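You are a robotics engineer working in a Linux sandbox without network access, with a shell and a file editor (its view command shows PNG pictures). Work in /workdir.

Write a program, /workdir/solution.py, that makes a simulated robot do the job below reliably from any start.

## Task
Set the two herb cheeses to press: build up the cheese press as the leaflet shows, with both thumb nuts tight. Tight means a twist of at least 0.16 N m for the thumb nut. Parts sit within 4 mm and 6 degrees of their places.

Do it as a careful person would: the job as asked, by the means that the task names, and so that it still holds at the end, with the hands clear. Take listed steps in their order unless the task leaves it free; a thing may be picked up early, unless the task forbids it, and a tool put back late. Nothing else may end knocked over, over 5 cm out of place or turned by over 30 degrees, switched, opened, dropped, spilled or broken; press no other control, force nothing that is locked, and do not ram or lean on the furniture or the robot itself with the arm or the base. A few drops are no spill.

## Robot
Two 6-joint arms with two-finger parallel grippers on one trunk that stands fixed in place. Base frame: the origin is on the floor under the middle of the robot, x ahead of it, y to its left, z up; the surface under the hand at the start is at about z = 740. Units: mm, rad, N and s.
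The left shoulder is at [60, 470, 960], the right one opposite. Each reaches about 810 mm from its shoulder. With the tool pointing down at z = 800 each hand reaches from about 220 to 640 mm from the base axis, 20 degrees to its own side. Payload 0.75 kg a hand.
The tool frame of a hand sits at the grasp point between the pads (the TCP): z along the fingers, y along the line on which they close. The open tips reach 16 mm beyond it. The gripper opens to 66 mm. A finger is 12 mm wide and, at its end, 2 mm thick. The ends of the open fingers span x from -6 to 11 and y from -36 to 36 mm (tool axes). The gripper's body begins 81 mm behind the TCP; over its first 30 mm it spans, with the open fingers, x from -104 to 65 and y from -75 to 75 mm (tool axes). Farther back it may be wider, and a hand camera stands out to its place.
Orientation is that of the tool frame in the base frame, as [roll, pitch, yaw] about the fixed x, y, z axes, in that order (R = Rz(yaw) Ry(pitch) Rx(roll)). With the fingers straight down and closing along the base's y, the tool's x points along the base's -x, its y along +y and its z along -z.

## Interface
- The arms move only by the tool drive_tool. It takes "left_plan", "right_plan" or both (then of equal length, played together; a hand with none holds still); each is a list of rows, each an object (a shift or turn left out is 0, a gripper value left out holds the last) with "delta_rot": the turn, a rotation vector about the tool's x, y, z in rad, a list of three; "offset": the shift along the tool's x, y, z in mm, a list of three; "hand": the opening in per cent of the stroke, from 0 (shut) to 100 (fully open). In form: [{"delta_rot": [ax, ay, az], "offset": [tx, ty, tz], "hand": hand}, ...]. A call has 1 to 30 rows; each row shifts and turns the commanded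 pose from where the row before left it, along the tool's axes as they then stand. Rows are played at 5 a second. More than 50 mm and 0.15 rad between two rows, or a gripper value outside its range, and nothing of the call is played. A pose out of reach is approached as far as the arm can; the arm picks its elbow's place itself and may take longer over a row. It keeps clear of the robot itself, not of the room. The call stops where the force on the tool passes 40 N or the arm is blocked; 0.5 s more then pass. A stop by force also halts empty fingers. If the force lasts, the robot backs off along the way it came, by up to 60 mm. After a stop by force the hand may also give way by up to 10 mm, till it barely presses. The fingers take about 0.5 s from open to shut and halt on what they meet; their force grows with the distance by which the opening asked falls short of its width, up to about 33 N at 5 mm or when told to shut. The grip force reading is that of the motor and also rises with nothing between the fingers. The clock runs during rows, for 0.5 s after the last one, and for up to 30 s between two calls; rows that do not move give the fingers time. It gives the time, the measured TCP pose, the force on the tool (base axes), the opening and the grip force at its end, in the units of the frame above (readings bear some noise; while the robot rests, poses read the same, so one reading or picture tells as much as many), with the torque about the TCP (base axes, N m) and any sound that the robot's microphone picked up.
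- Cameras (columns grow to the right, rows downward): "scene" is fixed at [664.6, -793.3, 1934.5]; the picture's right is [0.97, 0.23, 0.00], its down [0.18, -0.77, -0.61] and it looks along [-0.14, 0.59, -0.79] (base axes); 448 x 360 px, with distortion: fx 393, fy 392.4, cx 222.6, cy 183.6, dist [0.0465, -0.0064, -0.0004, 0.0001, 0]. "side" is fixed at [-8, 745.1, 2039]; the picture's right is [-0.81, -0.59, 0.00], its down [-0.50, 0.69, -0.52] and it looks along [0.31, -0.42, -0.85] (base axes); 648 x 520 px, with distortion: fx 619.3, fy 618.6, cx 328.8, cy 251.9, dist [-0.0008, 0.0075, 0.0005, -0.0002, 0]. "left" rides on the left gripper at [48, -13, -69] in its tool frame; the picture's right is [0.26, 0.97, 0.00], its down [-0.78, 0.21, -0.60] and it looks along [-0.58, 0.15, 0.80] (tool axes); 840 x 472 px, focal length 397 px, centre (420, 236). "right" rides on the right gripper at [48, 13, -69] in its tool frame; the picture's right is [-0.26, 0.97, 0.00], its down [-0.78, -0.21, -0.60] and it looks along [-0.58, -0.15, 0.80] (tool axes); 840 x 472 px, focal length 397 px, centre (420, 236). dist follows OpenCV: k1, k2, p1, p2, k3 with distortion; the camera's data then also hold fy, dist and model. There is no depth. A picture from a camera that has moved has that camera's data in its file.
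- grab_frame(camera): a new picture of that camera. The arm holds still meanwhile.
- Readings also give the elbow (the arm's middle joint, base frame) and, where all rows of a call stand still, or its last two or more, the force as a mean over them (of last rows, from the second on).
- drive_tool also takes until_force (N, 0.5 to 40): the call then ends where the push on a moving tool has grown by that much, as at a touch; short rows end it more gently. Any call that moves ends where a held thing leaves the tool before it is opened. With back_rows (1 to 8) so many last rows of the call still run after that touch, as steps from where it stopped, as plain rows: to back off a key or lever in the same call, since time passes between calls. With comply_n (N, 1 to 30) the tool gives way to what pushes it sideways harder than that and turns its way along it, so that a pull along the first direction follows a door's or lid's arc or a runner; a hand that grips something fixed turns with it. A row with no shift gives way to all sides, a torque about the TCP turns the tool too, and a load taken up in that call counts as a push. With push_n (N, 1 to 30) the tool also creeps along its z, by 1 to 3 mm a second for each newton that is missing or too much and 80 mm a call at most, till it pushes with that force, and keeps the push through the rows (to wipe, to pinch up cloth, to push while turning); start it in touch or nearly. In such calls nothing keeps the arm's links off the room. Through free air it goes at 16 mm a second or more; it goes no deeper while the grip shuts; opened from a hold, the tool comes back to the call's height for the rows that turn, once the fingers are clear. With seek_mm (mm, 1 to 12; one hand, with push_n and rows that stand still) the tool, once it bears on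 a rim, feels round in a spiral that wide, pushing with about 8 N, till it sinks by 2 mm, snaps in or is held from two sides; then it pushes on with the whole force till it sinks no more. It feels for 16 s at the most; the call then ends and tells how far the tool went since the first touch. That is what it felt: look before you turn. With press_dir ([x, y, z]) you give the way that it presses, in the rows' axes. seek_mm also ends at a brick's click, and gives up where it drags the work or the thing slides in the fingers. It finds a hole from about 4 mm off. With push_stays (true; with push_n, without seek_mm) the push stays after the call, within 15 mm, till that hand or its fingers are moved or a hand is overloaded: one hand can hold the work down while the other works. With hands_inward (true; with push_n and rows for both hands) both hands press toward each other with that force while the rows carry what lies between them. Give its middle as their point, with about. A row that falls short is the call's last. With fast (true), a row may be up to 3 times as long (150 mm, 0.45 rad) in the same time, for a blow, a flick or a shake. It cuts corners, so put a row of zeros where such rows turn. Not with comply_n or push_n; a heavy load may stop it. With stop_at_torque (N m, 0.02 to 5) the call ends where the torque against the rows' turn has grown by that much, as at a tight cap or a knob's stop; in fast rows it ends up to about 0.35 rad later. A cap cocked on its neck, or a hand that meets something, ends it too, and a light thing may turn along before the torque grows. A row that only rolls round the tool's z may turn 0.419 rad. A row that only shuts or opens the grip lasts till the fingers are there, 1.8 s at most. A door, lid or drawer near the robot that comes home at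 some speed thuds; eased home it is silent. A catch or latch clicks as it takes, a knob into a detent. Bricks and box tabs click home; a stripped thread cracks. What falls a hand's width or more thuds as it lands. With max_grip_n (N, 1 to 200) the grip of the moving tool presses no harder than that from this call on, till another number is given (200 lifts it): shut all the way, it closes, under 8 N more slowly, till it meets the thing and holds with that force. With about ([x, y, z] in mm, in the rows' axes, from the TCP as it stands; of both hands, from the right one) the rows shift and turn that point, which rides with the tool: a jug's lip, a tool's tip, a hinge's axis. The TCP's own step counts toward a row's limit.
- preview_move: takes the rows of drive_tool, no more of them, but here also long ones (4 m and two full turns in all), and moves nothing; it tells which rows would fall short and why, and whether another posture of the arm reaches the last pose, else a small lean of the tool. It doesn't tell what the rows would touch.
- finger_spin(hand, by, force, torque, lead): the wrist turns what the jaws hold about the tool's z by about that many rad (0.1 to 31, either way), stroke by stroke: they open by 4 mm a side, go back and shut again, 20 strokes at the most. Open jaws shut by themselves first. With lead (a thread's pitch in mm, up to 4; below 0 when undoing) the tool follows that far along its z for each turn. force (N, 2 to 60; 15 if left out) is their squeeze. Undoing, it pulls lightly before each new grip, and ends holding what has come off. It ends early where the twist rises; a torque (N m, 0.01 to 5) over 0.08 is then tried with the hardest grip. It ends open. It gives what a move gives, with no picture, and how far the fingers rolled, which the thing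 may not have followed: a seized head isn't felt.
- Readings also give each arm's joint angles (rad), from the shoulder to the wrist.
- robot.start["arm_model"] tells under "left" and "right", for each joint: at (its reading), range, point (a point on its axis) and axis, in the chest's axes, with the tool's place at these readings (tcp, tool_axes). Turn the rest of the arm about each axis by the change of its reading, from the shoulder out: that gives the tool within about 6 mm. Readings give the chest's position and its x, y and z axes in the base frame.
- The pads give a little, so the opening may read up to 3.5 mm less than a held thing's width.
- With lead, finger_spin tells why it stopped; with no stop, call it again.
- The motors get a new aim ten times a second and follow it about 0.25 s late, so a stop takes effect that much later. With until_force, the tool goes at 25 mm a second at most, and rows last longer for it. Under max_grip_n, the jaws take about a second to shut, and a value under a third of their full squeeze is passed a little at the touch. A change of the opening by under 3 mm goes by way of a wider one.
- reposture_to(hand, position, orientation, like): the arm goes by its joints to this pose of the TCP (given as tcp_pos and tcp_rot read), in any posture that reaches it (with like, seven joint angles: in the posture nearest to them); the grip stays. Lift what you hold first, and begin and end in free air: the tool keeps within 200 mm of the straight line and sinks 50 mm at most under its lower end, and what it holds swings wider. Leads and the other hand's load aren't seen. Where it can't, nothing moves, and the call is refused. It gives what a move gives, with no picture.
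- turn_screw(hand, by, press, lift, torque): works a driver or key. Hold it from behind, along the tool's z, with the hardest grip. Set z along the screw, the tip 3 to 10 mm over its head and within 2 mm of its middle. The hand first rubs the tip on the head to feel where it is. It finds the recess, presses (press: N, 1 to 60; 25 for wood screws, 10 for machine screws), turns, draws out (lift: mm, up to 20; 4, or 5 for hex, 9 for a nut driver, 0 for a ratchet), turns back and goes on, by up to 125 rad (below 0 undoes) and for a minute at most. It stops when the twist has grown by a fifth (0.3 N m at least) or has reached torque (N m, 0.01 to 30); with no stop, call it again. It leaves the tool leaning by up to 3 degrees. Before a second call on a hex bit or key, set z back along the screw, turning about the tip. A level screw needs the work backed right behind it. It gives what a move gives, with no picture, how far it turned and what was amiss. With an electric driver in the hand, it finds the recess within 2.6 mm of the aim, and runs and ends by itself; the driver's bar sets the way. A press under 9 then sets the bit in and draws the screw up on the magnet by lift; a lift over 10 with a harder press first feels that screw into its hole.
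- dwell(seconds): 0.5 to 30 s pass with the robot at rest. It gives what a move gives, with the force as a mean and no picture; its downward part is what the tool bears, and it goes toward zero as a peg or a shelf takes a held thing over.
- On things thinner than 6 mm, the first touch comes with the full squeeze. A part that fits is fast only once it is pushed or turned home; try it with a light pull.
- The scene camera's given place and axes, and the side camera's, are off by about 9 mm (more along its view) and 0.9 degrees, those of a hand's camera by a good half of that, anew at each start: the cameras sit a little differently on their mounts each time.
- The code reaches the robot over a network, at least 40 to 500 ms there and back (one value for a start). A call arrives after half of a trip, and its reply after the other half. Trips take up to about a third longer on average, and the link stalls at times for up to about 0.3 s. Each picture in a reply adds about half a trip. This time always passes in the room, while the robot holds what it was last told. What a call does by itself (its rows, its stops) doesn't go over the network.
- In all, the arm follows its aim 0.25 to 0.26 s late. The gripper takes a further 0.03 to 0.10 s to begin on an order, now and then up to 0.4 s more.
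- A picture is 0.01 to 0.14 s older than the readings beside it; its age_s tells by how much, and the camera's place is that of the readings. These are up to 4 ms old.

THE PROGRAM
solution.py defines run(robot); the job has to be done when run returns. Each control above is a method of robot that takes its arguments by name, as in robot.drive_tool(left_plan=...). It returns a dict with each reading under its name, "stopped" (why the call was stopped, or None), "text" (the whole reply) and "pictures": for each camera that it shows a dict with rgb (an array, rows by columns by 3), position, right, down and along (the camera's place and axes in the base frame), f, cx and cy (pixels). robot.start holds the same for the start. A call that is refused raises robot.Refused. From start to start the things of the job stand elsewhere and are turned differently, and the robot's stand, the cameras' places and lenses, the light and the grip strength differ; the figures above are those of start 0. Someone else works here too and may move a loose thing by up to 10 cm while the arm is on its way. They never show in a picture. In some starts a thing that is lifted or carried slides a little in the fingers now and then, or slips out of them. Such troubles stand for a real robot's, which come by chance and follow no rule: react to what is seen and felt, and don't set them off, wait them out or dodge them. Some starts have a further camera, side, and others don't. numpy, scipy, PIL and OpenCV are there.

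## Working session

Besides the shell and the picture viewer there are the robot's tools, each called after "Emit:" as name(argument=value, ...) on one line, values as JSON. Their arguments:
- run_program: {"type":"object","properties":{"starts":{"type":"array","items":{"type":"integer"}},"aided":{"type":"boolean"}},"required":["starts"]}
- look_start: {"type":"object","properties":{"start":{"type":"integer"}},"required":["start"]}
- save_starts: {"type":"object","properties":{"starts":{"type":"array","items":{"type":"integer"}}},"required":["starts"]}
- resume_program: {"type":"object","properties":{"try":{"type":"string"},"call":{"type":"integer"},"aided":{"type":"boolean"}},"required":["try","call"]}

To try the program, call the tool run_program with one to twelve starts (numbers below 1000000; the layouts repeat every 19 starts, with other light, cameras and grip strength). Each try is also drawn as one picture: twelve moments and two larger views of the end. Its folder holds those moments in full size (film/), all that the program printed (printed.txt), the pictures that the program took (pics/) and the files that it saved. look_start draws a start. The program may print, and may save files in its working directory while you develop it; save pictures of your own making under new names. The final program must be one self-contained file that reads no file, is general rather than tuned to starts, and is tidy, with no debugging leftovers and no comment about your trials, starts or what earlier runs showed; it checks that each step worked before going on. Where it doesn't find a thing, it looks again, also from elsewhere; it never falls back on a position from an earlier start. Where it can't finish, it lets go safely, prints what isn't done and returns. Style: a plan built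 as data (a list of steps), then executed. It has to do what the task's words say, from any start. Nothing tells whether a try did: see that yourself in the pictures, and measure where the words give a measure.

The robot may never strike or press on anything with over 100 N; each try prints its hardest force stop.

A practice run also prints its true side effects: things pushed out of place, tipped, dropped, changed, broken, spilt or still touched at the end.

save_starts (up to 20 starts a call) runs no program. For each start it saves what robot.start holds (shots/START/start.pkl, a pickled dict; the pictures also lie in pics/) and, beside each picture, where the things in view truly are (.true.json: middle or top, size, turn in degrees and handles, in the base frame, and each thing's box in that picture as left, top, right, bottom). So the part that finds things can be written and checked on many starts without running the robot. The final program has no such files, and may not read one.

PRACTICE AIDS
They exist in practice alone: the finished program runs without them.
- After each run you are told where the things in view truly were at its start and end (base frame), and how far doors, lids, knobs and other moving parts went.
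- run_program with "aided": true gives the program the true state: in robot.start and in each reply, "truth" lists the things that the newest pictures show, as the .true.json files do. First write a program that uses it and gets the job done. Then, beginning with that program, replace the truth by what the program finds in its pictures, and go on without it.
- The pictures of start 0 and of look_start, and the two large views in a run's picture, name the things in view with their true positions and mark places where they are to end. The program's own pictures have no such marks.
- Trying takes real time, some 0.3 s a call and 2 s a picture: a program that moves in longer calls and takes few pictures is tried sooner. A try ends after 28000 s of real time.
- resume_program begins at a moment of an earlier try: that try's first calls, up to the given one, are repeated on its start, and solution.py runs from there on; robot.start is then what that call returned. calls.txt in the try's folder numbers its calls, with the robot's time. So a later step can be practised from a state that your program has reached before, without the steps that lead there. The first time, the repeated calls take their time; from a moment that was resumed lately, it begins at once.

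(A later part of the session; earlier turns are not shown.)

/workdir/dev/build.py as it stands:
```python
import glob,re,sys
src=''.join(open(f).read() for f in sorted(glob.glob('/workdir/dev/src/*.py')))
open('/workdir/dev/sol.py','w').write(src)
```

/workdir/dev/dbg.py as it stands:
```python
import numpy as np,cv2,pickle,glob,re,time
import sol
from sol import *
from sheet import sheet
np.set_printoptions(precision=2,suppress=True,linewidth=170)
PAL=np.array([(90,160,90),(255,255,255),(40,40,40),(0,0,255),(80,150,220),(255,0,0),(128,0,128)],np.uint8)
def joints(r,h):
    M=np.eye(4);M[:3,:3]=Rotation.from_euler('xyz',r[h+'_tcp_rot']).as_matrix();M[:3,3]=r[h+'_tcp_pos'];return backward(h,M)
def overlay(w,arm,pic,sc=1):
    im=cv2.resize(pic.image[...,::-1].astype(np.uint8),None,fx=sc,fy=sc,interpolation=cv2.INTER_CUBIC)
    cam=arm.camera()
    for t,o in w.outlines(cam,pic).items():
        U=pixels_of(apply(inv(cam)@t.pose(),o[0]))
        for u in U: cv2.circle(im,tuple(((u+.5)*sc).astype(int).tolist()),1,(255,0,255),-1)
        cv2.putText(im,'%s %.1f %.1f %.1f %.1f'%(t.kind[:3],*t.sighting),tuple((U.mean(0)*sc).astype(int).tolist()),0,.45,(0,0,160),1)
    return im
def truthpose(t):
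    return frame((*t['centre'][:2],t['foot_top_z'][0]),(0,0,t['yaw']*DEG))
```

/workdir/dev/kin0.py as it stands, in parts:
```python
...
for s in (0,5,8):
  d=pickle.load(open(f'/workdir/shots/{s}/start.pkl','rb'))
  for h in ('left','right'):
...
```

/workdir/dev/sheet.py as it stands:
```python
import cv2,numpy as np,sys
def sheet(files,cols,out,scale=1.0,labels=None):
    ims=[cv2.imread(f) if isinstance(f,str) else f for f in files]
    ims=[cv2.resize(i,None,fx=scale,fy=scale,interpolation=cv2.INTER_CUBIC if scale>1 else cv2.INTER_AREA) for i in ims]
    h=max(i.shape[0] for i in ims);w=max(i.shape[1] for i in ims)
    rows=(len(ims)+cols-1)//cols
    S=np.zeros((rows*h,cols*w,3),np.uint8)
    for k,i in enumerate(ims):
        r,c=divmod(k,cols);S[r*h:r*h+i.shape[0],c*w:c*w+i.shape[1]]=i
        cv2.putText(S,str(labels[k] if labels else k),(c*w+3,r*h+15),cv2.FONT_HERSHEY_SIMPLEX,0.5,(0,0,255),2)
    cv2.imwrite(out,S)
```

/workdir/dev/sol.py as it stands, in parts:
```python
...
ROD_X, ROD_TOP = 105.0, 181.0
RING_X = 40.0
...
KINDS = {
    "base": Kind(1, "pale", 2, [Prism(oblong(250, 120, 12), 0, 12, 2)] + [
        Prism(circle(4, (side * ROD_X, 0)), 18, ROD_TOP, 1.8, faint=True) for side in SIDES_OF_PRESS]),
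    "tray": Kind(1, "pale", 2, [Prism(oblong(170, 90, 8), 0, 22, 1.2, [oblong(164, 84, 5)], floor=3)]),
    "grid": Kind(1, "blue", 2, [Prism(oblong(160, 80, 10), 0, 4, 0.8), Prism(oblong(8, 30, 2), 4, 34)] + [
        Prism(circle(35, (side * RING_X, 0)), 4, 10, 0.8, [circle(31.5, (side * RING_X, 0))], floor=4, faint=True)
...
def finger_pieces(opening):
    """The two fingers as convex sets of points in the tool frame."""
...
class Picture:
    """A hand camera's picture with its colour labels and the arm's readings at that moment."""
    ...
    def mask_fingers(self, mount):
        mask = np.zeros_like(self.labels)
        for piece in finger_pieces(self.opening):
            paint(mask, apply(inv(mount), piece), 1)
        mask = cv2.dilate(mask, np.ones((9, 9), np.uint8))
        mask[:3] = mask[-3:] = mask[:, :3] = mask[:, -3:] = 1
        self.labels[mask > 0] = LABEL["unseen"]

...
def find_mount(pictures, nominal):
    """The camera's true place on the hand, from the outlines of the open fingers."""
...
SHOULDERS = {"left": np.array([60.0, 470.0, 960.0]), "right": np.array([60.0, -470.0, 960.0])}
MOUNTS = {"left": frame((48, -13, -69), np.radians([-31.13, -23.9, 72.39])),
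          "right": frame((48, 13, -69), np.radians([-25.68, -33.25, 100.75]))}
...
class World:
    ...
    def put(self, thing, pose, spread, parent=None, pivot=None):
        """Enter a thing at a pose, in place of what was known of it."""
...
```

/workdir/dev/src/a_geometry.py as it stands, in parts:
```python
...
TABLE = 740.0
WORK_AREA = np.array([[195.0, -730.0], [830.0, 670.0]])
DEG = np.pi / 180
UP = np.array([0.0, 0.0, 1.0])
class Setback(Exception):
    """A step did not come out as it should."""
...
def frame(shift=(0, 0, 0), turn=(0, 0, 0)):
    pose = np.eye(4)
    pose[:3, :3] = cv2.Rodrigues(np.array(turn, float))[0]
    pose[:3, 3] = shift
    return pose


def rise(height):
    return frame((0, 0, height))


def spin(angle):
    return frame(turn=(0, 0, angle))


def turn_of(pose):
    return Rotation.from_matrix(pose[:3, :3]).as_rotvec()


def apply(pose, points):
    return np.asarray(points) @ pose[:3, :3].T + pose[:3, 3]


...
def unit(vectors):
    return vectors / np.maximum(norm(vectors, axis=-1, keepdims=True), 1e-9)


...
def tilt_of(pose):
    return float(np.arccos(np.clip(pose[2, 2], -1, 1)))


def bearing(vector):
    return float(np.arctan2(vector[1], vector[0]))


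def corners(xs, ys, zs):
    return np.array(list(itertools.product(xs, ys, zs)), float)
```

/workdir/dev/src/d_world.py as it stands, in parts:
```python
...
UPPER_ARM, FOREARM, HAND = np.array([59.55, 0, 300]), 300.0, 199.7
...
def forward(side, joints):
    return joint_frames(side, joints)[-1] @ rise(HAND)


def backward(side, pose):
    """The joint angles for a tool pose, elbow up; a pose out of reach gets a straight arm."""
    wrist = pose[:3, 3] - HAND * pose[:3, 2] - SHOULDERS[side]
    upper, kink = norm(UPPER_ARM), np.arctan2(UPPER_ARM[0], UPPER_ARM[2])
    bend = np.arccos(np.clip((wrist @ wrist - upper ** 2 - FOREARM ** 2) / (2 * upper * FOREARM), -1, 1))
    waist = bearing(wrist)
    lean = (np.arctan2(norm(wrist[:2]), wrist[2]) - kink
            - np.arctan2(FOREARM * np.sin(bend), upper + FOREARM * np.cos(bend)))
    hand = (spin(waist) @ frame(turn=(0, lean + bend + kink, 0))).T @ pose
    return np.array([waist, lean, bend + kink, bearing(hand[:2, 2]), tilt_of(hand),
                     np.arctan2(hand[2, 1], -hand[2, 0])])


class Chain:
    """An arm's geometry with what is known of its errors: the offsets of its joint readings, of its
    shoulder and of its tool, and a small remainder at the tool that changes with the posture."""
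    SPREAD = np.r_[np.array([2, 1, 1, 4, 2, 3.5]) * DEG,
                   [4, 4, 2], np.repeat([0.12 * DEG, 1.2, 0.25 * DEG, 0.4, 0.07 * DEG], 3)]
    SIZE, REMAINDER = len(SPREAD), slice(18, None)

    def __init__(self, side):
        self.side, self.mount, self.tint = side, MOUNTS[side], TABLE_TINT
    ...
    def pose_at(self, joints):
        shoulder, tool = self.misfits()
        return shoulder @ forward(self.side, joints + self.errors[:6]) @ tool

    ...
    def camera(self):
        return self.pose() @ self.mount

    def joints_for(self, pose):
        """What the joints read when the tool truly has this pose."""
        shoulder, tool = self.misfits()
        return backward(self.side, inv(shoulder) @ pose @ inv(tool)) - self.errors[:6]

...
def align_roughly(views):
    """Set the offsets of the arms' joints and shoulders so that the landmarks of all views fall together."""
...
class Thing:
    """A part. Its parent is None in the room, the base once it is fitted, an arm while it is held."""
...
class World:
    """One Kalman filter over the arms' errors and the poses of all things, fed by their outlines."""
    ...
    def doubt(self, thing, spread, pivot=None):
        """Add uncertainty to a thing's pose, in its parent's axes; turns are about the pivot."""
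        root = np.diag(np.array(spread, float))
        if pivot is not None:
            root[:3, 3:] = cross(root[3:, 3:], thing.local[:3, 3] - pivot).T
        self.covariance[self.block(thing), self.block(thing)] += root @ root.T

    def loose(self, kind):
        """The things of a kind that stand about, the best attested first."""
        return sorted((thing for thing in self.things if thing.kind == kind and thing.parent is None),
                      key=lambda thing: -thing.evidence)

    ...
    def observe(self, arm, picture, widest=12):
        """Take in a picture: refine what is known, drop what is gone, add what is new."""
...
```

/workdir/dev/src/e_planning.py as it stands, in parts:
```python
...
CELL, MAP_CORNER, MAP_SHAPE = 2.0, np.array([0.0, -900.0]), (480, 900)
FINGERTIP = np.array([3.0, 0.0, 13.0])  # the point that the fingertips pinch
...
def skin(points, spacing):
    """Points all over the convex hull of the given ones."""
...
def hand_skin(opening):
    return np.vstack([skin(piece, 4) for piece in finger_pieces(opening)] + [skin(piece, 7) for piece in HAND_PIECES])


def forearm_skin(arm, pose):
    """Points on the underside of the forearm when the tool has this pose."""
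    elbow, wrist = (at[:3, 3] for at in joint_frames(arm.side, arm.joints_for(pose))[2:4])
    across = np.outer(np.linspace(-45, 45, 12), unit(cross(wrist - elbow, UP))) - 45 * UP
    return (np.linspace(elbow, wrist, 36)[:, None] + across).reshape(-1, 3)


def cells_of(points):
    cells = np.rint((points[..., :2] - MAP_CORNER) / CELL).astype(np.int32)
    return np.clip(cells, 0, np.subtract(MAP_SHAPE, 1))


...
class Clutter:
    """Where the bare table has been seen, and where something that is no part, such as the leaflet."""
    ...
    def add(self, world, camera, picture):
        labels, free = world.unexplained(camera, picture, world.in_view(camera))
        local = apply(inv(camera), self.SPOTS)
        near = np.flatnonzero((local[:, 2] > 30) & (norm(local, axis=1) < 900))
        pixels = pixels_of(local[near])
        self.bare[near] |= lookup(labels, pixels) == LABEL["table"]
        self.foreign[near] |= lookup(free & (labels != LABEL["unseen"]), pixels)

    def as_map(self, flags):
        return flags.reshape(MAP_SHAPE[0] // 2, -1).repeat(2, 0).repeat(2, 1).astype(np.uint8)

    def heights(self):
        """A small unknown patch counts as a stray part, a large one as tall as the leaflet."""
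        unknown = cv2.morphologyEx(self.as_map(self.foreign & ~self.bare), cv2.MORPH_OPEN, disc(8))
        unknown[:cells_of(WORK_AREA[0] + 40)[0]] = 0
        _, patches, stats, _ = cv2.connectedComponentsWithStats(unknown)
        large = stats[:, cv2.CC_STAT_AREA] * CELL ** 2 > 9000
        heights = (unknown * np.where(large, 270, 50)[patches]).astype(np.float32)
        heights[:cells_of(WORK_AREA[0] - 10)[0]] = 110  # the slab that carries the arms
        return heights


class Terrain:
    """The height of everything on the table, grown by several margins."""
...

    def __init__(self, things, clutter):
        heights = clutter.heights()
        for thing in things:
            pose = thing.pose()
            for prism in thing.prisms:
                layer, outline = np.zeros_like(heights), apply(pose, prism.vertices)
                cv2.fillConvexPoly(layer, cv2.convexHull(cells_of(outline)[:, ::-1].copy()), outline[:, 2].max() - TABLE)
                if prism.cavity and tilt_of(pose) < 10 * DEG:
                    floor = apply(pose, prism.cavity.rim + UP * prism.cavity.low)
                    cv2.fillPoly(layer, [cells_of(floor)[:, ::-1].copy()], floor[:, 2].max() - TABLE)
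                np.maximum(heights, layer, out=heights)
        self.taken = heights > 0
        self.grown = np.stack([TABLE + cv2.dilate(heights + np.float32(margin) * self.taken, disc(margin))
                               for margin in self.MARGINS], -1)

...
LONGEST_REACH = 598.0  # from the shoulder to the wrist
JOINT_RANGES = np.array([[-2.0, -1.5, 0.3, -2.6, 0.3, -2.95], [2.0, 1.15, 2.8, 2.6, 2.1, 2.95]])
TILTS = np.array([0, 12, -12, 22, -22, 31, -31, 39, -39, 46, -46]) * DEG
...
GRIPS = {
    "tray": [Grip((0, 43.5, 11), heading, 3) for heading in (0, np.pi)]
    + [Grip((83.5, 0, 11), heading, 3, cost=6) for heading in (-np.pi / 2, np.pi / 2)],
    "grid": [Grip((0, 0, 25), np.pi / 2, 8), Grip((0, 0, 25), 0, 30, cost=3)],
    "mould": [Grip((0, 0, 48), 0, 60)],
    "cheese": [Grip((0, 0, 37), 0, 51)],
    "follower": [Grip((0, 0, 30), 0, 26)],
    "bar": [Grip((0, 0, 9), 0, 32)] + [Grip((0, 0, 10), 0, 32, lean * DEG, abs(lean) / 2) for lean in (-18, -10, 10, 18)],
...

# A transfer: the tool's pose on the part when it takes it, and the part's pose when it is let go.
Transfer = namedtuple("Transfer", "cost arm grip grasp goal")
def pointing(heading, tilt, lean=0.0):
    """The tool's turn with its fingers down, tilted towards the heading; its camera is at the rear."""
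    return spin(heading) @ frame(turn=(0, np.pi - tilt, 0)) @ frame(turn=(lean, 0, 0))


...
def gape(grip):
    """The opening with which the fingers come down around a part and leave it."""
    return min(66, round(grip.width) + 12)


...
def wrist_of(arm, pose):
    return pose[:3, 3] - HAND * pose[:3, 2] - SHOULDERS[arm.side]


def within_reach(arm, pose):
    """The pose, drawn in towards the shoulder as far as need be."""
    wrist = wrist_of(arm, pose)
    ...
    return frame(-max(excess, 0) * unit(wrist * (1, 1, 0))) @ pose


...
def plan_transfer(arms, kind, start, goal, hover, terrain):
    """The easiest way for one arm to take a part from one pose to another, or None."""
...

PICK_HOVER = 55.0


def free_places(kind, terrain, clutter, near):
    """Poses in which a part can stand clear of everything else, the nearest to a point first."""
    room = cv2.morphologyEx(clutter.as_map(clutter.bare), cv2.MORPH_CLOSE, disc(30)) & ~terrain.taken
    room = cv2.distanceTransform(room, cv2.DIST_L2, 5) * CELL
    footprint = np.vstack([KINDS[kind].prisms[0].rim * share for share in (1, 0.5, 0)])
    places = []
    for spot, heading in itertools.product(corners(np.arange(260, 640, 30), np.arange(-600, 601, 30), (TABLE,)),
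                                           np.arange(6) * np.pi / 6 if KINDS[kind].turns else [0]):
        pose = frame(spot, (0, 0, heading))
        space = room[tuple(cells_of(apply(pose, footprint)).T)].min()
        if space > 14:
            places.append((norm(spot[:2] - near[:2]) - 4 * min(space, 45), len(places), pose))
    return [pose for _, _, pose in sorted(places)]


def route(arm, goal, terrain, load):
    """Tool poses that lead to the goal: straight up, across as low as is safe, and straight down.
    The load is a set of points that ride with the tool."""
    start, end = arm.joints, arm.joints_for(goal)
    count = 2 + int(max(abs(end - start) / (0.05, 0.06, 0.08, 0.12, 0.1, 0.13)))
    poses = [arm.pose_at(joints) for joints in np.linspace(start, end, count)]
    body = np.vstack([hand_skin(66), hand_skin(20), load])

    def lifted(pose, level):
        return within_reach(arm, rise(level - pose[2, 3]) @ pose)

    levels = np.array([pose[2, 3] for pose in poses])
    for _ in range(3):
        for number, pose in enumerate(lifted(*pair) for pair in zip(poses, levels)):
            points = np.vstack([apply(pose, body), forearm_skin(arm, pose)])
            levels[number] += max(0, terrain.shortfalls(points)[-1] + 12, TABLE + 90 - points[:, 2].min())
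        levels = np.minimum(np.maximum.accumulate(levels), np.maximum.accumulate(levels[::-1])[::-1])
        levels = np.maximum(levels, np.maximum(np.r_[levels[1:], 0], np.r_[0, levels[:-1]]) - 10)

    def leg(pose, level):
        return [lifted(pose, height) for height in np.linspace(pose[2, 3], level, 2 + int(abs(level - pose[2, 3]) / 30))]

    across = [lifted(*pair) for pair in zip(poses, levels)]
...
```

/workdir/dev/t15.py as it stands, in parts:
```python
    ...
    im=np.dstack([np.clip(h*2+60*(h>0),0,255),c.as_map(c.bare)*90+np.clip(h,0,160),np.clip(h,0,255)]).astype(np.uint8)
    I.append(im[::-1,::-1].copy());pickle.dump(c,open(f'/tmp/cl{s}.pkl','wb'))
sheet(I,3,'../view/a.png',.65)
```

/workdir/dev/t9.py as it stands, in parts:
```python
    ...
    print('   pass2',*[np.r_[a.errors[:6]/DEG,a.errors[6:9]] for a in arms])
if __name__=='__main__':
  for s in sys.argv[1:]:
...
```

View /workdir/view/a.png

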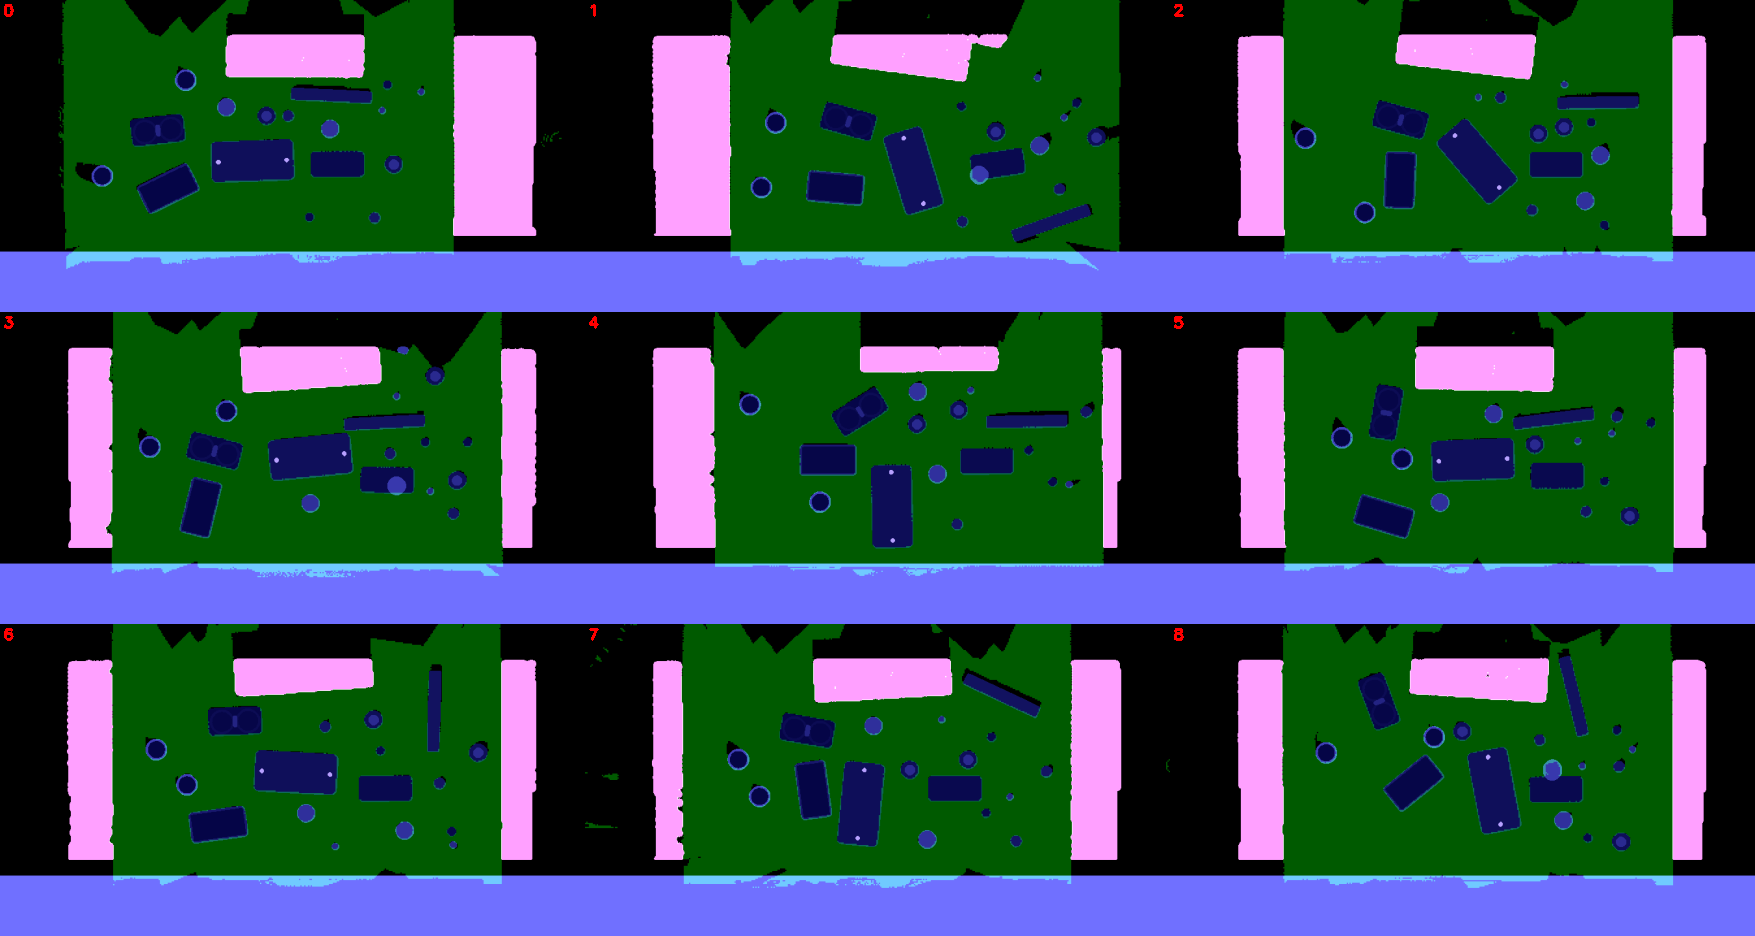

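```bash
cd /workdir/dev/src; cat > f_arm.py <<'E'


# ---------------------------------------------------------------------------- driving an arm

class Arm(Chain):
    """An arm on the robot. `aim` is the commanded posture; the soft joints trail it."""
    PLAY = np.array([1, 0, 0, 0, 0, 1], bool)  # joints that trail by friction alone, without a load

    def __init__(self, robot, side):
        super().__init__(side)
        self.robot, self.parked = robot, False
        self.read(robot.start)
        self.aim = self.joints_at_look = self.joints

    def read(self, reply):
        turn = Rotation.from_euler("xyz", reply[f"{self.side}_tcp_rot"]).as_rotvec()
        self.joints = backward(self.side, frame(reply[f"{self.side}_tcp_pos"], turn))
        self.opening = reply[f"{self.side}_opening"]
        self.torque = np.array(reply[f"{self.side}_ft_torque"])
        self.force = np.array(reply[f"{self.side}_ft_force"])  #dbg

    def send(self, rows, **options):
        for first in range(0, len(rows), 30):
            reply = self.robot.drive_tool(**{f"{self.side}_plan": rows[first:first + 30]}, **options)
            self.read(reply)
            if reply["stopped"] or "out of reach" in reply["text"]:
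                self.aim = self.joints
                raise Setback(f"the {self.side} arm stopped short ({reply['stopped'] or 'out of reach'})")

    def rows_to(self, aims, pace=40.0):
        """The rows that take the aim through these postures."""
        rows = []
        for aim in aims:
            step = inv(forward(self.side, self.aim)) @ forward(self.side, aim)
            turn = turn_of(step)
            count = 1 + int(max(norm(step[:3, 3]) / pace, norm(turn) / 0.145))
            rows += [{"offset": (frame(turn=-turn * done / count)[:3, :3] @ step[:3, 3] / count).tolist(),
                      "delta_rot": (turn / count).tolist()} for done in range(count)]
            self.aim = aim
        return rows

    def follow(self, poses, opening=None):
        rows = self.rows_to([self.joints_for(pose) for pose in poses])
        self.send(rows + ([] if opening is None else [jaws(opening)]))

    def open_to(self, opening):
        self.send([jaws(opening), {}])

    def shut(self, force):
        self.send([jaws(0), {}], max_grip_n=force)

    def step_to(self, pose):
        """A short move that allows for how far each joint trails its aim."""
        wanted, lag = self.joints_for(pose), self.aim - self.joints
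        lag[self.PLAY & ((wanted - self.joints) * lag < 0) & (abs(wanted - self.joints) > 0.001)] *= -0.6
        self.send(self.rows_to([wanted + lag], pace=12))

    def behind(self):
        """How far the tool is above its aim, which grows when it bears on something."""
        return (self.pose() - self.pose_at(self.aim))[2, 3]

    def lower(self, goal, probes, gate, slack):
        """Go straight down to the goal, and return how far above it the tool ends. At the gate's height
        above the goal, first get the probes (points that ride with the tool) within slack of their line."""
        free, lined_up = None, False
        for _ in range(60):
            gaps = apply(self.pose(), probes) - apply(goal, probes)
            height, astray = gaps[:, 2].mean(), norm(gaps[:, :2], axis=1).max()
            trace("lower", height=height, astray=astray, behind=self.behind(), force=self.force)  #dbg
            if not lined_up and height < gate + 1.5:
                free = self.behind() if free is None else max(free, min(self.behind(), 6))
                lined_up, slack = astray < slack or height < gate - 2.5, slack * 1.08
            if lined_up and (height < 0.6 or self.behind() > free + 5) or self.behind() > 14:
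                break
            if lined_up:
                step = min(max(0.5 * min(height, gate - height), 2.5), 10, height + 0.6)
            else:
                step = np.clip(0.7 * (height - gate), 2, 35) if height > gate + 1.5 else 0
            self.step_to(rise(height - step) @ goal)
        return height

    def relax(self):
        """Take back the part of the aim that the arm has not followed."""
        self.send(self.rows_to([self.aim + 0.7 * (self.joints - self.aim)]))

    def picture(self):
        picture = Picture(self.robot.grab_frame(camera=self.side)["pictures"][self.side]["rgb"],
                          self.joints, self.opening, self.tint)
        self.tint = picture.tint
        return picture


def jaws(opening):
    """A row that only sets the gripper."""
    return {"hand": float(np.clip(opening / 0.66, 0, 100))}
E
cat > g_job.py <<'E'


# ---------------------------------------------------------------------------- the job

# Views of the table from an arm: its swing towards the middle, the tool's distance from the shoulder
# and its height, and the hand's turn and tilt in degrees.
VIEWS = [(-8, 290, 1080, 0, -15), (14, 290, 1080, 0, -15), (36, 290, 1080, 0, -15), (58, 330, 1080, 0, -15),
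         (40, 400, 1010, 0, 15), (20, 450, 1020, 75, 0), (35, 430, 1020, -85, 10), (5, 400, 1010, 0, 15)]
PARKED = (-10, 260, 1040, 0, 0)
IN_FINGERS = np.array([2.5, 0.4, 2.5, 1.5 * DEG, 5 * DEG, 2 * DEG])
SEATED = np.array([1, 1, 0.8, 0.5 * DEG, 0.5 * DEG, 1 * DEG])
TIPS = corners((3,), (-30, 30), (16,))


def view_pose(arm, swing, distance, height, turn, tilt):
    inward = 1 if arm.side == "right" else -1
    spot = SHOULDERS[arm.side] * (1, 1, 0) + apply(spin(inward * swing * DEG), (distance, 0, height))
    return frame(spot) @ pointing(inward * (swing + turn) * DEG, tilt * DEG)


def turned_like(kind, pose, model):
    """Of the poses in which a part looks the same, the one whose heading is nearest to the model's."""
    angle = bearing((inv(pose) @ model)[:2, 0])
    return pose @ spin(np.pi * round(angle / np.pi) if KINDS[kind].turns else angle)


class Job:
    def __init__(self, robot):
        self.arms = [Arm(robot, side) for side in SHOULDERS]
        self.world, self.clutter = World(self.arms), Clutter()
        self.parts = {}

    def terrain(self, without=None):
        if not self.parts:
            return Terrain([], np.full(MAP_SHAPE, ROD_TOP, np.float32))
        return Terrain([thing for thing in self.world.things if thing is not without and thing.parent not in self.arms],
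                       self.clutter.heights())

    def held_by(self, arm):
        return next((thing for thing in self.world.things if thing.parent is arm), None)

    def travel(self, arm, goal, opening=None):
        """Move one arm to a pose, with the other one out of the way."""
        for other in self.arms:
            if other is not arm and not other.parked:
                self.park(other)
        self.move(arm, goal, opening)

    def move(self, arm, goal, opening=None):
        thing = self.held_by(arm)
        load = np.zeros((0, 3)) if thing is None else apply(
            thing.local, np.vstack([skin(prism.vertices, 12) for prism in thing.prisms]))
        arm.parked = False
        arm.follow(route(arm, goal, self.terrain(), load), opening)

    def park(self, arm):
        self.move(arm, view_pose(arm, *PARKED))
        arm.parked = True

    def look(self, arm, widest=12):
        picture = arm.picture()
        picture.mask_fingers(arm.mount)
        self.world.observe(arm, picture, widest)
        self.clutter.add(self.world, arm.camera(), picture)
        show(self, arm, picture)  #dbg

    def survey(self):
        """Look over the table with both hands, calibrate the arms and find the parts."""
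        views = []
        for arm in self.arms:
            for view in VIEWS:
                self.travel(arm, view_pose(arm, *view), 66)
                views.append((arm, arm.picture()))
            pictures = [picture for _, picture in views[-len(VIEWS):]]
            arm.mount = find_mount(pictures, MOUNTS[arm.side])
            for picture in pictures:
                picture.mask_fingers(arm.mount)
        postures = [arm.joints for arm in self.arms]
        align_roughly(views)
        for arm, picture in reversed(views):
            self.world.observe(arm, picture)
        self.world.covariance *= 9
        for arm, picture in views:
            self.world.observe(arm, picture)
            self.clutter.add(self.world, arm.camera(), picture)
            show(self, arm, picture)  #dbg
        for arm, joints in zip(self.arms, postures):
            arm.joints = joints
        self.parts["base"] = self.world.loose("base")[0]

    def plan(self, kind, goal, hover):
        """The part to take next, and how; by way of a place on the table if no arm can do it in one go."""
        things = self.world.loose(kind)[:KINDS[kind].count - sum(part.kind == kind for part in self.parts.values())]
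        if not things:
            raise Setback(f"no {kind} was found")
        plans = [(plan_transfer(self.arms, kind, thing.pose(), goal, hover, self.terrain(thing)), thing)
                 for thing in things]
        if any(transfer for transfer, _ in plans):
            return *min((plan for plan in plans if plan[0]), key=lambda plan: plan[0].cost), True
        for thing in things:
            terrain, relays = self.terrain(thing), []
            for place in free_places(kind, terrain, self.clutter, goal[:3, 3])[:90]:
                second = plan_transfer(self.arms, kind, place, goal, hover, terrain)
                first = second and plan_transfer(self.arms, kind, thing.pose(), place, PICK_HOVER, terrain)
                if first:
                    relays.append((first.cost + second.cost, len(relays), first))
                if len(relays) == 6:
                    break
            if relays:
                return min(relays)[2], thing, False
        raise Setback(f"no arm can bring the {kind} to its place")

    def take(self, thing, transfer):
        arm, grip, planned = transfer.arm, transfer.grip, thing.pose()
        self.travel(arm, rise(PICK_HOVER) @ planned @ transfer.grasp, 66)
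        self.world.doubt(thing, (2, 2, 0, 0, 0, 10 * DEG if thing.kind == "nut" else 1 * DEG))
        self.look(arm, 26)
        if thing not in self.world.things or norm((thing.pose() - planned)[:3, 3]) > 12:
            raise Setback(f"the {thing.kind} is not where it was")
        target = turned_like(thing.kind, thing.pose(), planned) @ transfer.grasp
        arm.open_to(gape(grip))
        top = max(prism.high for prism in thing.prisms)
        short = arm.lower(target, TIPS * (1, grip.width / 60, 1), top - apply(transfer.grasp, TIPS)[:, 2].min() + 6,
                          1.0)
        if short > 2.5:
            raise Setback(f"the fingers did not get around the {thing.kind}")
        arm.shut(12 if thing.kind == "cheese" else 200)
        trace("shut", opening=arm.opening)  #dbg
        if not max(grip.width - 4.5, 0.4) < arm.opening < grip.width + 3:
            raise Setback(f"the fingers missed the {thing.kind}")
        local = inv(arm.pose()) @ turned_like(thing.kind, thing.pose(), planned)
        centred = frame((0, -apply(local, grip.point)[1], 0)) @ local
        thing.yaw = bearing((inv(turned_like(thing.kind, thing.pose(), planned)) @ thing.pose())[:2, 0])
        self.world.put(thing, arm.pose() @ centred @ spin(thing.yaw), IN_FINGERS * 0.3, arm, FINGERTIP)

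    def check_hold(self, arm, thing, looseness=1.0):
        """Look at the part in the fingers, which may have slid."""
        self.world.doubt(thing, IN_FINGERS * looseness, FINGERTIP)
        self.look(arm, 36)
        trace("held", sighting=thing.sighting, at=thing.local[:3, 3], axis=thing.local[:3, 2])  #dbg

    def bring(self, arm, thing, seat, model, step):
        """Lower the held part into its seat, a function that gives its pose as it is known at the time."""
        def tool_pose():
            return turned_like(thing.kind, seat(), model @ spin(thing.yaw)) @ inv(thing.local)

        for _ in range(3):
            self.travel(arm, rise(step.entry + 35) @ tool_pose())
            self.check_hold(arm, thing)
            probes = apply(thing.local, thing.prisms[0].rim[::8] * 0.85)
            short = arm.lower(tool_pose(), probes, step.entry + 4, step.slack)
            self.check_hold(arm, thing, 0.6)
            error = inv(seat()) @ thing.pose()
            trace("placed", short=short, error=error[:3, 3], tilt=tilt_of(error) / DEG)  #dbg
            if norm(error[:3, 3]) < 4 and tilt_of(error) < 8 * DEG:
                return
        raise Setback(f"the {thing.kind} does not go into its place")

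    def let_go(self, arm, thing, grip, pose, parent):
        arm.relax()
        arm.open_to(gape(grip))
        self.world.put(thing, pose, SEATED, parent)
        arm.follow([within_reach(arm, rise(height) @ arm.pose()) for height in (15, 30, 45, 60, 75)], 66)
        self.look(arm)
        trace("left", sighting=thing.sighting, error=(inv(pose) @ thing.pose())[:3, 3])  #dbg

    def fit(self, step):
        """Put one part into the press."""
        def seat():
            return self.parts[step.support].pose() @ frame(step.place) @ rise(step.drop)

        while step.name not in self.parts:
            transfer, thing, direct = self.plan(step.kind, seat(), step.entry + 35)
            trace("plan", arm=transfer.arm.side, cost=transfer.cost, direct=direct, grip=transfer.grip,  #dbg
                  tilt=180 - tilt_of(transfer.grasp) / DEG, at=thing.pose()[:3, 3])  #dbg
            arm = transfer.arm
            self.take(thing, transfer)
            if direct:
                self.bring(arm, thing, seat, transfer.goal, step)
                offset = (inv(seat()) @ thing.pose())[:3, 3] * (1, 1, 0)
                pose = seat() @ frame(offset) @ spin(bearing((inv(seat()) @ thing.pose())[:2, 0])) @ rise(-step.drop)
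                self.let_go(arm, thing, transfer.grip, pose, self.parts["base"])
                self.parts[step.name] = thing
            else:
                self.bring(arm, thing, lambda: transfer.goal, transfer.goal, step._replace(entry=0, slack=3))
                self.let_go(arm, thing, transfer.grip, frame(thing.pose()[:3, 3] * (1, 1, 0) + UP * TABLE)
                            @ spin(bearing(thing.pose()[:2, 0])), None)


# A part goes to a place on its support. It begins to engage at `entry` above the pose in which it is
# let go, lined up to within `slack`, and then slides down by `drop`.
Fit = namedtuple("Fit", "name kind support place entry slack drop", defaults=(0,))
PAIR = (("first", -1), ("second", 1))
PLAN = [
    Fit("tray", "tray", "base", (0, 0, 12), 12, 0.8),
    Fit("grid", "grid", "tray", (0, 0, 3), 19, 0.8),
    *[Fit(f"{which} mould", "mould", "grid", (side * RING_X, 0, 4), 6, 0.7) for which, side in PAIR],
    *[Fit(f"{which} cheese", "cheese", f"{which} mould", (0, 0, 3), 27, 0.8, 30) for which, _ in PAIR],
    *[Fit(f"{which} follower", "follower", f"{which} mould", (0, 0, 49), 11, 0.6) for which, _ in PAIR],
    Fit("bar", "bar", "base", (0, 0, 108), ROD_TOP - 108, 0.7),
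    *[Fit(f"{which} spring", "spring", "base", (side * ROD_X, 0, 124), ROD_TOP - 124, 0.6) for which, side in PAIR],
    *[Fit(f"{which} washer", "washer", "base", (side * ROD_X, 0, 160), ROD_TOP - 160, 0.6) for which, side in PAIR],
]
E
cd ..; python - <<'E'
p='src/e_planning.py';s=open(p).read()
s=s.replace('''        unknown[:cells_of(WORK_AREA[0] + 40)[0]] = 0
''','''        unknown[:cells_of(WORK_AREA[0] + 40)[0]] = unknown[:, self.as_map(self.bare).sum(0) * CELL < 200] = 0
''')
s=s.replace('''    def __init__(self, things, clutter):
        heights = clutter.heights()
''','''    def __init__(self, things, heights):
''')
open(p,'w').write(s)
p='src/a_geometry.py';s=open(p).read()
s=s.replace("[[195.0, -730.0], [830.0, 670.0]]","[[195.0, -780.0], [860.0, 780.0]]")
open(p,'w').write(s)
E
python build.py
cat > t16.py <<'E'
# offline planning over the saved layouts
from dbg import *
import sys,json,sol
class Fake:
    def __init__(s,r): s.start=r
def layout(s):
    T={}
    for f in glob.glob(f'/workdir/shots/{s}/pics/*.true.json'):
        j=json.load(open(f));j=j if isinstance(j,list) else j.get('things',j)
        for t in j: T[(t['name'],*t['centre'])]=t
    return list(T.values())
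def make(s):
    job=Job(Fake(pickle.load(open(f'/workdir/shots/{s}/start.pkl','rb'))))
    for t in layout(s):
        k=t['name'].split()[-1]
        if k in KINDS:
            th=Thing(k);job.world.put(th,truthpose(t),SEATED)
    try: job.clutter=pickle.load(open(f'/tmp/cl{s}.pkl','rb'))
    except Exception:
        S=Clutter.SPOTS;job.clutter.foreign=(S[:,0]>705)&(abs(S[:,1])<215);job.clutter.bare=~job.clutter.foreign&(abs(S[:,1])<600)&(S[:,0]>170)&(S[:,0]<860)
    job.parts['base']=job.world.loose('base')[0]
    return job
if __name__=='__main__':
  for s in sys.argv[1:]:
    job=make(s);out=[];t0=time.time()
    for st in PLAN+[Fit(f"{which} nut", "nut", "base", (side * ROD_X, 0, 178), 3, 0.6) for which, side in PAIR]:
        if not isinstance(st,Fit): continue
        seat=job.parts[st.support].pose()@frame(st.place)@rise(st.drop)
        while 1:
            try: tr,th,direct=job.plan(st.kind,seat,st.entry+35)
            except Setback as e:
                out.append(st.kind[:3]+':FAIL');L=job.world.loose(st.kind);th=L[0] if L else Thing(st.kind);break
            out.append('%s:%s%d%s/%.0f%s'%(st.kind[:3],tr.arm.side[0].upper(),round(180-tilt_of(tr.grasp)/DEG),'*' if tr.grip.cost else '',tr.cost,'' if direct else '>'))
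            if direct: break
            job.world.put(th,tr.goal,SEATED)
        job.world.put(th,seat@rise(-st.drop),SEATED,job.parts['base']);job.parts[st.name]=th
    print(s,'%.0fs'%(time.time()-t0),*out,flush=True)
E
export OMP_NUM_THREADS=1; (python t16.py 0 1 2 3 4 5 6 7 8 9 > /tmp/o1 2>&1 &  python t16.py 10 11 12 13 14 15 16 17 18 >/tmp/o2 2>&1; wait); cat /tmp/o1 /tmp/o2
```

```text
Still running in the background as job /tmp/bash_jobs.1000/4c1bed3bb948 (pid 3009).
```

```bash
cat /tmp/o1 /tmp/o2; kill -- -$(cat /tmp/bash_jobs.1000/4c1bed3bb948/pid)
```

```text
0 387s tra:L0/4 gri:L0/2 mou:L0/3 mou:L31/5 che:L22/7 che:R46/16 fol:L31/6 fol:R39/9 bar:FAIL spr:R22/4> spr:L0/4 spr:R31/6 was:R22/4> was:L0/4 was:FAIL nut:R22/4> nut:L0/2 nut:FAIL
1 72s tra:L0/4 gri:L0/2 mou:L0/3 mou:L12/3 che:R0/4 che:R12/6 fol:R0/3 fol:R31/5 bar:FAIL spr:R12/4 spr:R31/7 was:R0/4 was:R22/6 nut:R0/2 nut:R31/6
2 26s tra:L0/4 gri:L12/3 mou:L12/3 mou:L22/4 che:R0/4 che:R0/4 fol:R12/3 fol:L39/7 bar:R0/3 spr:R0/4 spr:R22/5 was:R0/4 was:R12/5 nut:R0/2 nut:R22/4
3 27s tra:L0/2> tra:R0/4 gri:L31/7 mou:L39/7 mou:L31/9 che:R0/4 che:R0/4 fol:R0/3 fol:R0/3 bar:R0/2 spr:R22/6 spr:R31/6 was:R22/5 was:R12/5 nut:R22/5 nut:R0/2
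10 157s tra:L12/4 gri:FAIL mou:L22/4 mou:L12/4 che:R0/4 che:FAIL fol:R22/4 fol:R22/5 bar:R0/2 spr:R12/5 spr:R31/7 was:R12/5 was:R0/4 nut:R12/3 nut:R22/4
11 24s tra:L0/4 gri:L12/4 mou:L0/3 mou:L22/3 che:R0/4 che:R39/10 fol:R0/3 fol:L22/4 bar:R16*/8 spr:R22/5 spr:R0/4 was:R22/5 was:R0/4 nut:R22/4 nut:R0/2
12 21s tra:L12/3> tra:R12/4 gri:L22*/6> gri:R22/4 mou:L39/9 mou:L39/10 che:R22/7 che:R31/11 fol:R22/5 fol:R12/3 bar:R24*/10 spr:R39/10 spr:R12/4 was:R39/9 was:R12/4 nut:R39/8 nut:R12/3
13 37s tra:L0/4 gri:L12/3 mou:L12/3 mou:L12/4 che:R22/6 che:R22/7 fol:R22/4 fol:R22/4 bar:R0/2> bar:L12/3 spr:R31/6 spr:R22/6 was:R31/6 was:R22/6 nut:R31/6 nut:R22/4
14 22s tra:L12/6 gri:L31/7 mou:L22/6 mou:L31/8 che:R31/8 che:R12/6 fol:R31/5 fol:R12/4 bar:R24*/10 spr:L22/6 spr:R12/4 was:R46/11 was:R12/4 nut:R46/10 nut:R31/7
15 260s tra:L0/4 gri:L12/4 mou:L12/3 mou:L0/3 che:R22/7 che:FAIL fol:R22/4 fol:R12/3 bar:FAIL spr:R39/8 spr:R12/5 was:R31/8 was:R12/5 nut:R31/7 nut:R12/3
```

```bash
cd /workdir/dev; python - <<'E'
p='src/d_world.py';s=open(p).read()
a=s.index('def backward(');b=s.index('class Chain:')
s=s[:a]+'''def wrist_of(side, poses):
    return poses[..., :3, 3] - HAND * poses[..., :3, 2] - SHOULDERS[side]


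def backward(side, poses):
    """The joint angles for tool poses, elbow up; a pose out of reach gets a straight arm."""
    x, y, z = wrist_of(side, poses).T
    upper, kink = norm(UPPER_ARM), np.arctan2(UPPER_ARM[0], UPPER_ARM[2])
    bend = np.arccos(np.clip((x * x + y * y + z * z - upper ** 2 - FOREARM ** 2) / (2 * upper * FOREARM), -1, 1))
    waist = np.arctan2(y, x)
    lean = np.arctan2(np.hypot(x, y), z) - kink - np.arctan2(FOREARM * np.sin(bend), upper + FOREARM * np.cos(bend))
    forearm = Rotation.from_euler("ZY", np.transpose([waist, lean + bend + kink])).as_matrix()
    hand = np.swapaxes(forearm, -1, -2) @ poses[..., :3, :3]
    return np.transpose([waist, lean, bend + kink, np.arctan2(hand[..., 1, 2], hand[..., 0, 2]),
                         np.arccos(np.clip(hand[..., 2, 2], -1, 1)), np.arctan2(hand[..., 2, 1], -hand[..., 2, 0])])


'''+s[b:]
open(p,'w').write(s)
p='src/e_planning.py';s=open(p).read()
a=s.index('# A transfer:');b=s.index('def free_places')
s=s[:a]+'''PICK_HOVER = 55.0

# A way to hold a part, and a transfer: the tool's pose on the part, and the part's pose at the end.
Way = namedtuple("Way", "arm grip tilt")
Transfer = namedtuple("Transfer", "cost arm grip grasp goal")


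def pointing(heading, tilt, lean=0.0):
    """The tool's turn with its fingers down, tilted towards the heading; its camera is at the rear."""
    return spin(heading) @ frame(turn=(0, np.pi - tilt, 0)) @ frame(turn=(lean, 0, 0))


@functools.lru_cache(None)
def grasp_of(grip, tilt):
    """The tool's pose in the part's frame, with the fingertips just above the part's underside at least."""
    grasp = frame(grip.point) @ pointing(grip.heading, tilt, grip.lean) @ frame(-FINGERTIP)
    lowest = apply(grasp, finger_pieces(grip.width)[0]).min(0)[2]
    return rise(max(0.0, 1.2 - lowest)) @ grasp


def gape(grip):
    """The opening with which the fingers come down around a part and leave it."""
    return min(66, round(grip.width) + 12)


@functools.lru_cache(None)
def symmetries(kind):
    count = KINDS[kind].turns or 24
    return np.array([spin(2 * np.pi * number / count) for number in range(count)])


def within_reach(arm, pose):
    """The pose, drawn in towards the shoulder as far as need be."""
    wrist = wrist_of(arm.side, pose)
    excess = norm(wrist[:2]) - np.sqrt(max((LONGEST_REACH - 2) ** 2 - wrist[2] ** 2, 0))
    return frame(-max(excess, 0) * unit(wrist * (1, 1, 0))) @ pose


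def strain(arm, poses):
    """How awkward these poses are for the arm; infinite where they are out of its range."""
    joints = arm.joints_for(poses)
    stretch = norm(wrist_of(arm.side, poses), axis=-1)
    allowed = ((joints > JOINT_RANGES[0]) & (joints < JOINT_RANGES[1])).all(-1) & (stretch < LONGEST_REACH)
    return np.where(allowed, (np.maximum(stretch - 565, 0) / 22) ** 2 + joints ** 2 @ (0, 0, 0, 2, 0, 0.05), np.inf)


def crowding(arm, pose, opening, terrain):
    """How close the arm comes to things at this pose and on its way down to it; infinite if it touches."""
    points = apply(pose, hand_skin(opening))
    clearance = min(terrain.clearance(points), points[hand_skin(opening)[:, 2] < -30, 2].min() - TABLE - 4)
    if clearance >= 2:
        clearance = min(clearance, 0.6 * terrain.clearance(forearm_skin(arm, pose)))
    for lifted in (rise(height) @ pose for height in (70, 130, 190)):
        if clearance >= 2 and norm(wrist_of(arm.side, lifted)) > LONGEST_REACH:
            clearance = min(clearance, terrain.clearance(apply(within_reach(arm, lifted), hand_skin(opening))))
    return 16 / clearance if clearance >= 2 else np.inf


def ways_for(arms, kind):
    return [Way(*way) for way in itertools.product(arms, GRIPS[kind], TILTS)]


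def holds(ways, kind, pose, hover, terrain):
    """For each way in which a part can be held at this pose and above it: the cost and the turn to use."""
    found = {}
    for way in ways:
        tools = pose @ symmetries(kind) @ grasp_of(way.grip, way.tilt)
        strains = strain(way.arm, np.vstack([tools, rise(hover) @ tools])).reshape(2, -1).max(0)
        best = (np.inf, 0)
        for number in np.argsort(strains):
            if strains[number] + 1 >= best[0]:
                break
            best = min(best, (strains[number] + crowding(way.arm, tools[number], gape(way.grip), terrain), number))
        if best[0] < np.inf:
            found[way] = best[0], symmetries(kind)[best[1]]
    return found


def transfer_between(starts, ends, goal):
    """The easiest transfer, given the holds at its start and at its end; None if they share no way."""
    transfers = [Transfer(starts[way][0] + ends[way][0] + way.grip.cost + (way.tilt / (20 * DEG)) ** 2,
                          way.arm, way.grip, starts[way][1] @ grasp_of(way.grip, way.tilt),
                          goal @ ends[way][1] @ inv(starts[way][1])) for way in starts if way in ends]
    return min(transfers, key=lambda transfer: transfer.cost, default=None)


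'''+s[b:]
open(p,'w').write(s)
p='src/g_job.py';s=open(p).read()
a=s.index('        plans = [(plan_transfer');b=s.index('    def take(')
s=s[:a]+'''        ways, terrains = ways_for(self.arms, kind), {thing: self.terrain(thing) for thing in things}
        ends = holds(ways, kind, goal, hover, terrains[things[0]])
        starts = {thing: holds(ways, kind, thing.pose(), PICK_HOVER, terrains[thing]) for thing in things}
        plans = [(transfer_between(starts[thing], ends, goal), thing) for thing in things]
        if any(transfer for transfer, _ in plans):
            return *min((plan for plan in plans if plan[0]), key=lambda plan: plan[0].cost), True
        self.dbg = ends, starts  #dbg
        for thing in things if ends else ():
            relays = []
            for place in free_places(kind, terrains[thing], self.clutter, goal[:3, 3]) if starts[thing] else ():
                first = transfer_between(starts[thing], holds(starts[thing], kind, place, PICK_HOVER, terrains[thing]), place)
                second = first and transfer_between(holds(ends, kind, place, PICK_HOVER, terrains[thing]), ends, goal)
                if second:
                    relays.append((first.cost + second.cost, len(relays), first))
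                if len(relays) == 8:
                    break
            if relays:
                return min(relays)[2], thing, False
        raise Setback(f"no arm can bring the {kind} to its place")

'''+s[b:]
open(p,'w').write(s)
p='t16.py';s=open(p).read()
s=s.replace("out.append(st.kind[:3]+':FAIL');","out.append(st.kind[:3]+(':FAIL(%d,%s)'%(len(job.dbg[0]),[len(v) for v in job.dbg[1].values()]) if 'arm' in str(e) else ':none'));")
open(p,'w').write(s)
E
python build.py; export OMP_NUM_THREADS=1; (timeout 400 python t16.py 0 1 2 3 4 5 6 7 8 9 > /tmp/o1 2>&1 &  timeout 400 python t16.py 10 11 12 13 14 15 16 17 18 >/tmp/o2 2>&1; wait); cat /tmp/o1 /tmp/o2
```

```text
0 19s tra:L0/4 gri:L0/2 mou:L0/3 mou:L31/5 che:L22/7 che:R46/16 fol:L31/6 fol:R39/9 bar:FAIL(32,[0]) spr:R22/4> spr:L0/4 spr:R31/6 was:R22/4> was:L0/4 was:none nut:R22/4> nut:L0/2 nut:FAIL(16,[0])
1 16s tra:L0/4 gri:L0/2 mou:L0/3 mou:L12/3 che:R0/4 che:R12/6 fol:R0/3 fol:R31/5 bar:FAIL(55,[0]) spr:R12/4 spr:R31/7 was:R0/4 was:R22/6 nut:R0/2 nut:R31/6
2 17s tra:L0/4 gri:L12/3 mou:L12/3 mou:L22/4 che:R0/4 che:R0/4 fol:R12/3 fol:L39/7 bar:R0/3 spr:R0/4 spr:R22/5 was:R0/4 was:R12/5 nut:R0/2 nut:R22/4
3 16s tra:L0/2> tra:R0/4 gri:L31/7 mou:L39/7 mou:L31/9 che:R0/4 che:R0/4 fol:R0/3 fol:R0/3 bar:R0/2 spr:R22/6 spr:R31/6 was:R22/5 was:R12/5 nut:R22/5 nut:R0/2
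4 12s tra:L0/2> tra:R12/4 gri:L22/4 mou:L31/6 mou:L22/8 che:R0/4 che:R22/7 fol:R0/3 fol:R22/4 bar:R12/4 spr:R22/6 spr:FAIL(10,[0]) was:R0/4 was:R39/8 nut:R0/2 nut:R39/7
5 12s tra:L0/4 gri:FAIL(20,[0]) mou:L0/3 mou:L31/5 che:R22/6 che:R12/6 fol:R22/4 fol:R12/4 bar:FAIL(34,[0]) spr:R31/7 spr:R22/5 was:R31/7 was:R22/5 nut:R31/6 nut:R22/4
6 11s tra:L12/6 gri:L31/7 mou:L22/6 mou:L31/7 che:R12/6 che:R0/4 fol:R12/3 fol:R31/9 bar:R12/3 spr:R31/8 spr:R0/4 was:R31/7 was:R39/8 nut:R31/6 nut:R12/3
7 15s tra:L0/2> tra:R12/4 gri:L0/2> gri:R12/4 mou:L39/10 mou:L31/5> mou:R12/5 che:R22/7 che:R12/6 fol:R22/4 fol:R39/8 bar:R16*/10 spr:R39/8 spr:R12/4 was:R39/9 was:R12/4 nut:R39/7 nut:R12/3
8 12s tra:L0/4 gri:L12/3 mou:L12/3 mou:L0/3 che:R0/4 che:R12/6 fol:R12/3 fol:R31/5 bar:R12/3 spr:R0/4 spr:R31/8 was:R0/4 was:R31/7 nut:R0/2 nut:R31/6
9 11s tra:L12/5 gri:L22/4 mou:L12/4 mou:L22/5 che:R0/4 che:L46/13 fol:R0/3 fol:R22/4 bar:R12/4 spr:R0/3 spr:R22/5 was:R0/4 was:R22/6 nut:R0/2 nut:R22/4
10 14s tra:L12/4 gri:FAIL(23,[0]) mou:L22/4 mou:L12/4 che:R0/4 che:FAIL(21,[0]) fol:R22/4 fol:R22/5 bar:R0/2 spr:R12/5 spr:R31/7 was:R12/5 was:R0/4 nut:R12/3 nut:R22/4
11 15s tra:L0/4 gri:L12/4 mou:L0/3 mou:L22/3 che:R0/4 che:R39/10 fol:R0/3 fol:L22/4 bar:R16*/8 spr:R22/5 spr:R0/4 was:R22/5 was:R0/4 nut:R22/4 nut:R0/2
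12 16s tra:L12/3> tra:R12/4 gri:L22*/6> gri:R22/4 mou:L39/9 mou:L39/10 che:R22/7 che:R31/11 fol:R22/5 fol:R12/3 bar:R24*/10 spr:R39/10 spr:R12/4 was:R39/9 was:R12/4 nut:R39/8 nut:R12/3
13 16s tra:L0/4 gri:L12/3 mou:L12/3 mou:L12/4 che:R22/6 che:R22/7 fol:R22/4 fol:R22/4 bar:R0/2> bar:L12/3 spr:R31/6 spr:R22/6 was:R31/6 was:R22/6 nut:R31/6 nut:R22/4
14 9s tra:L12/6 gri:L31/7 mou:L22/6 mou:L31/8 che:R31/8 che:R12/6 fol:R31/5 fol:R12/4 bar:R24*/10 spr:L22/6 spr:R12/4 was:R46/11 was:R12/4 nut:R46/10 nut:R31/7
15 12s tra:L0/4 gri:L12/4 mou:L12/3 mou:L0/3 che:R22/7 che:FAIL(21,[0]) fol:R22/4 fol:R12/3 bar:FAIL(41,[0]) spr:R39/8 spr:R12/5 was:R31/8 was:R12/5 nut:R31/7 nut:R12/3
16 12s tra:L0/2> tra:R0/4 gri:FAIL(16,[0]) mou:L31/7 mou:L39/12 che:R0/4 che:R0/5 fol:R0/3 fol:FAIL(15,[0]) bar:R32*/18 spr:R0/4 spr:R22/6 was:R0/4 was:R22/6 nut:R0/2 nut:R22/5
17 10s tra:L0/4 gri:L12*/7 mou:L0/3 mou:L22/4 che:R31/8 che:R31/10 fol:L22/4 fol:L46/10 bar:FAIL(27,[0]) spr:R22/6 spr:R46/13 was:R22/6 was:R46/14 nut:L22/4 nut:R46/12
18 13s tra:L0/4 gri:L12/3 mou:L0/3 mou:L22/3 che:R31/8 che:R22/8 fol:L22/4 fol:R31/6 bar:R16*/8> bar:L0/2 spr:R39/10 spr:R31/6 was:R39/10 was:R22/6 nut:R39/8 nut:R22/5
```

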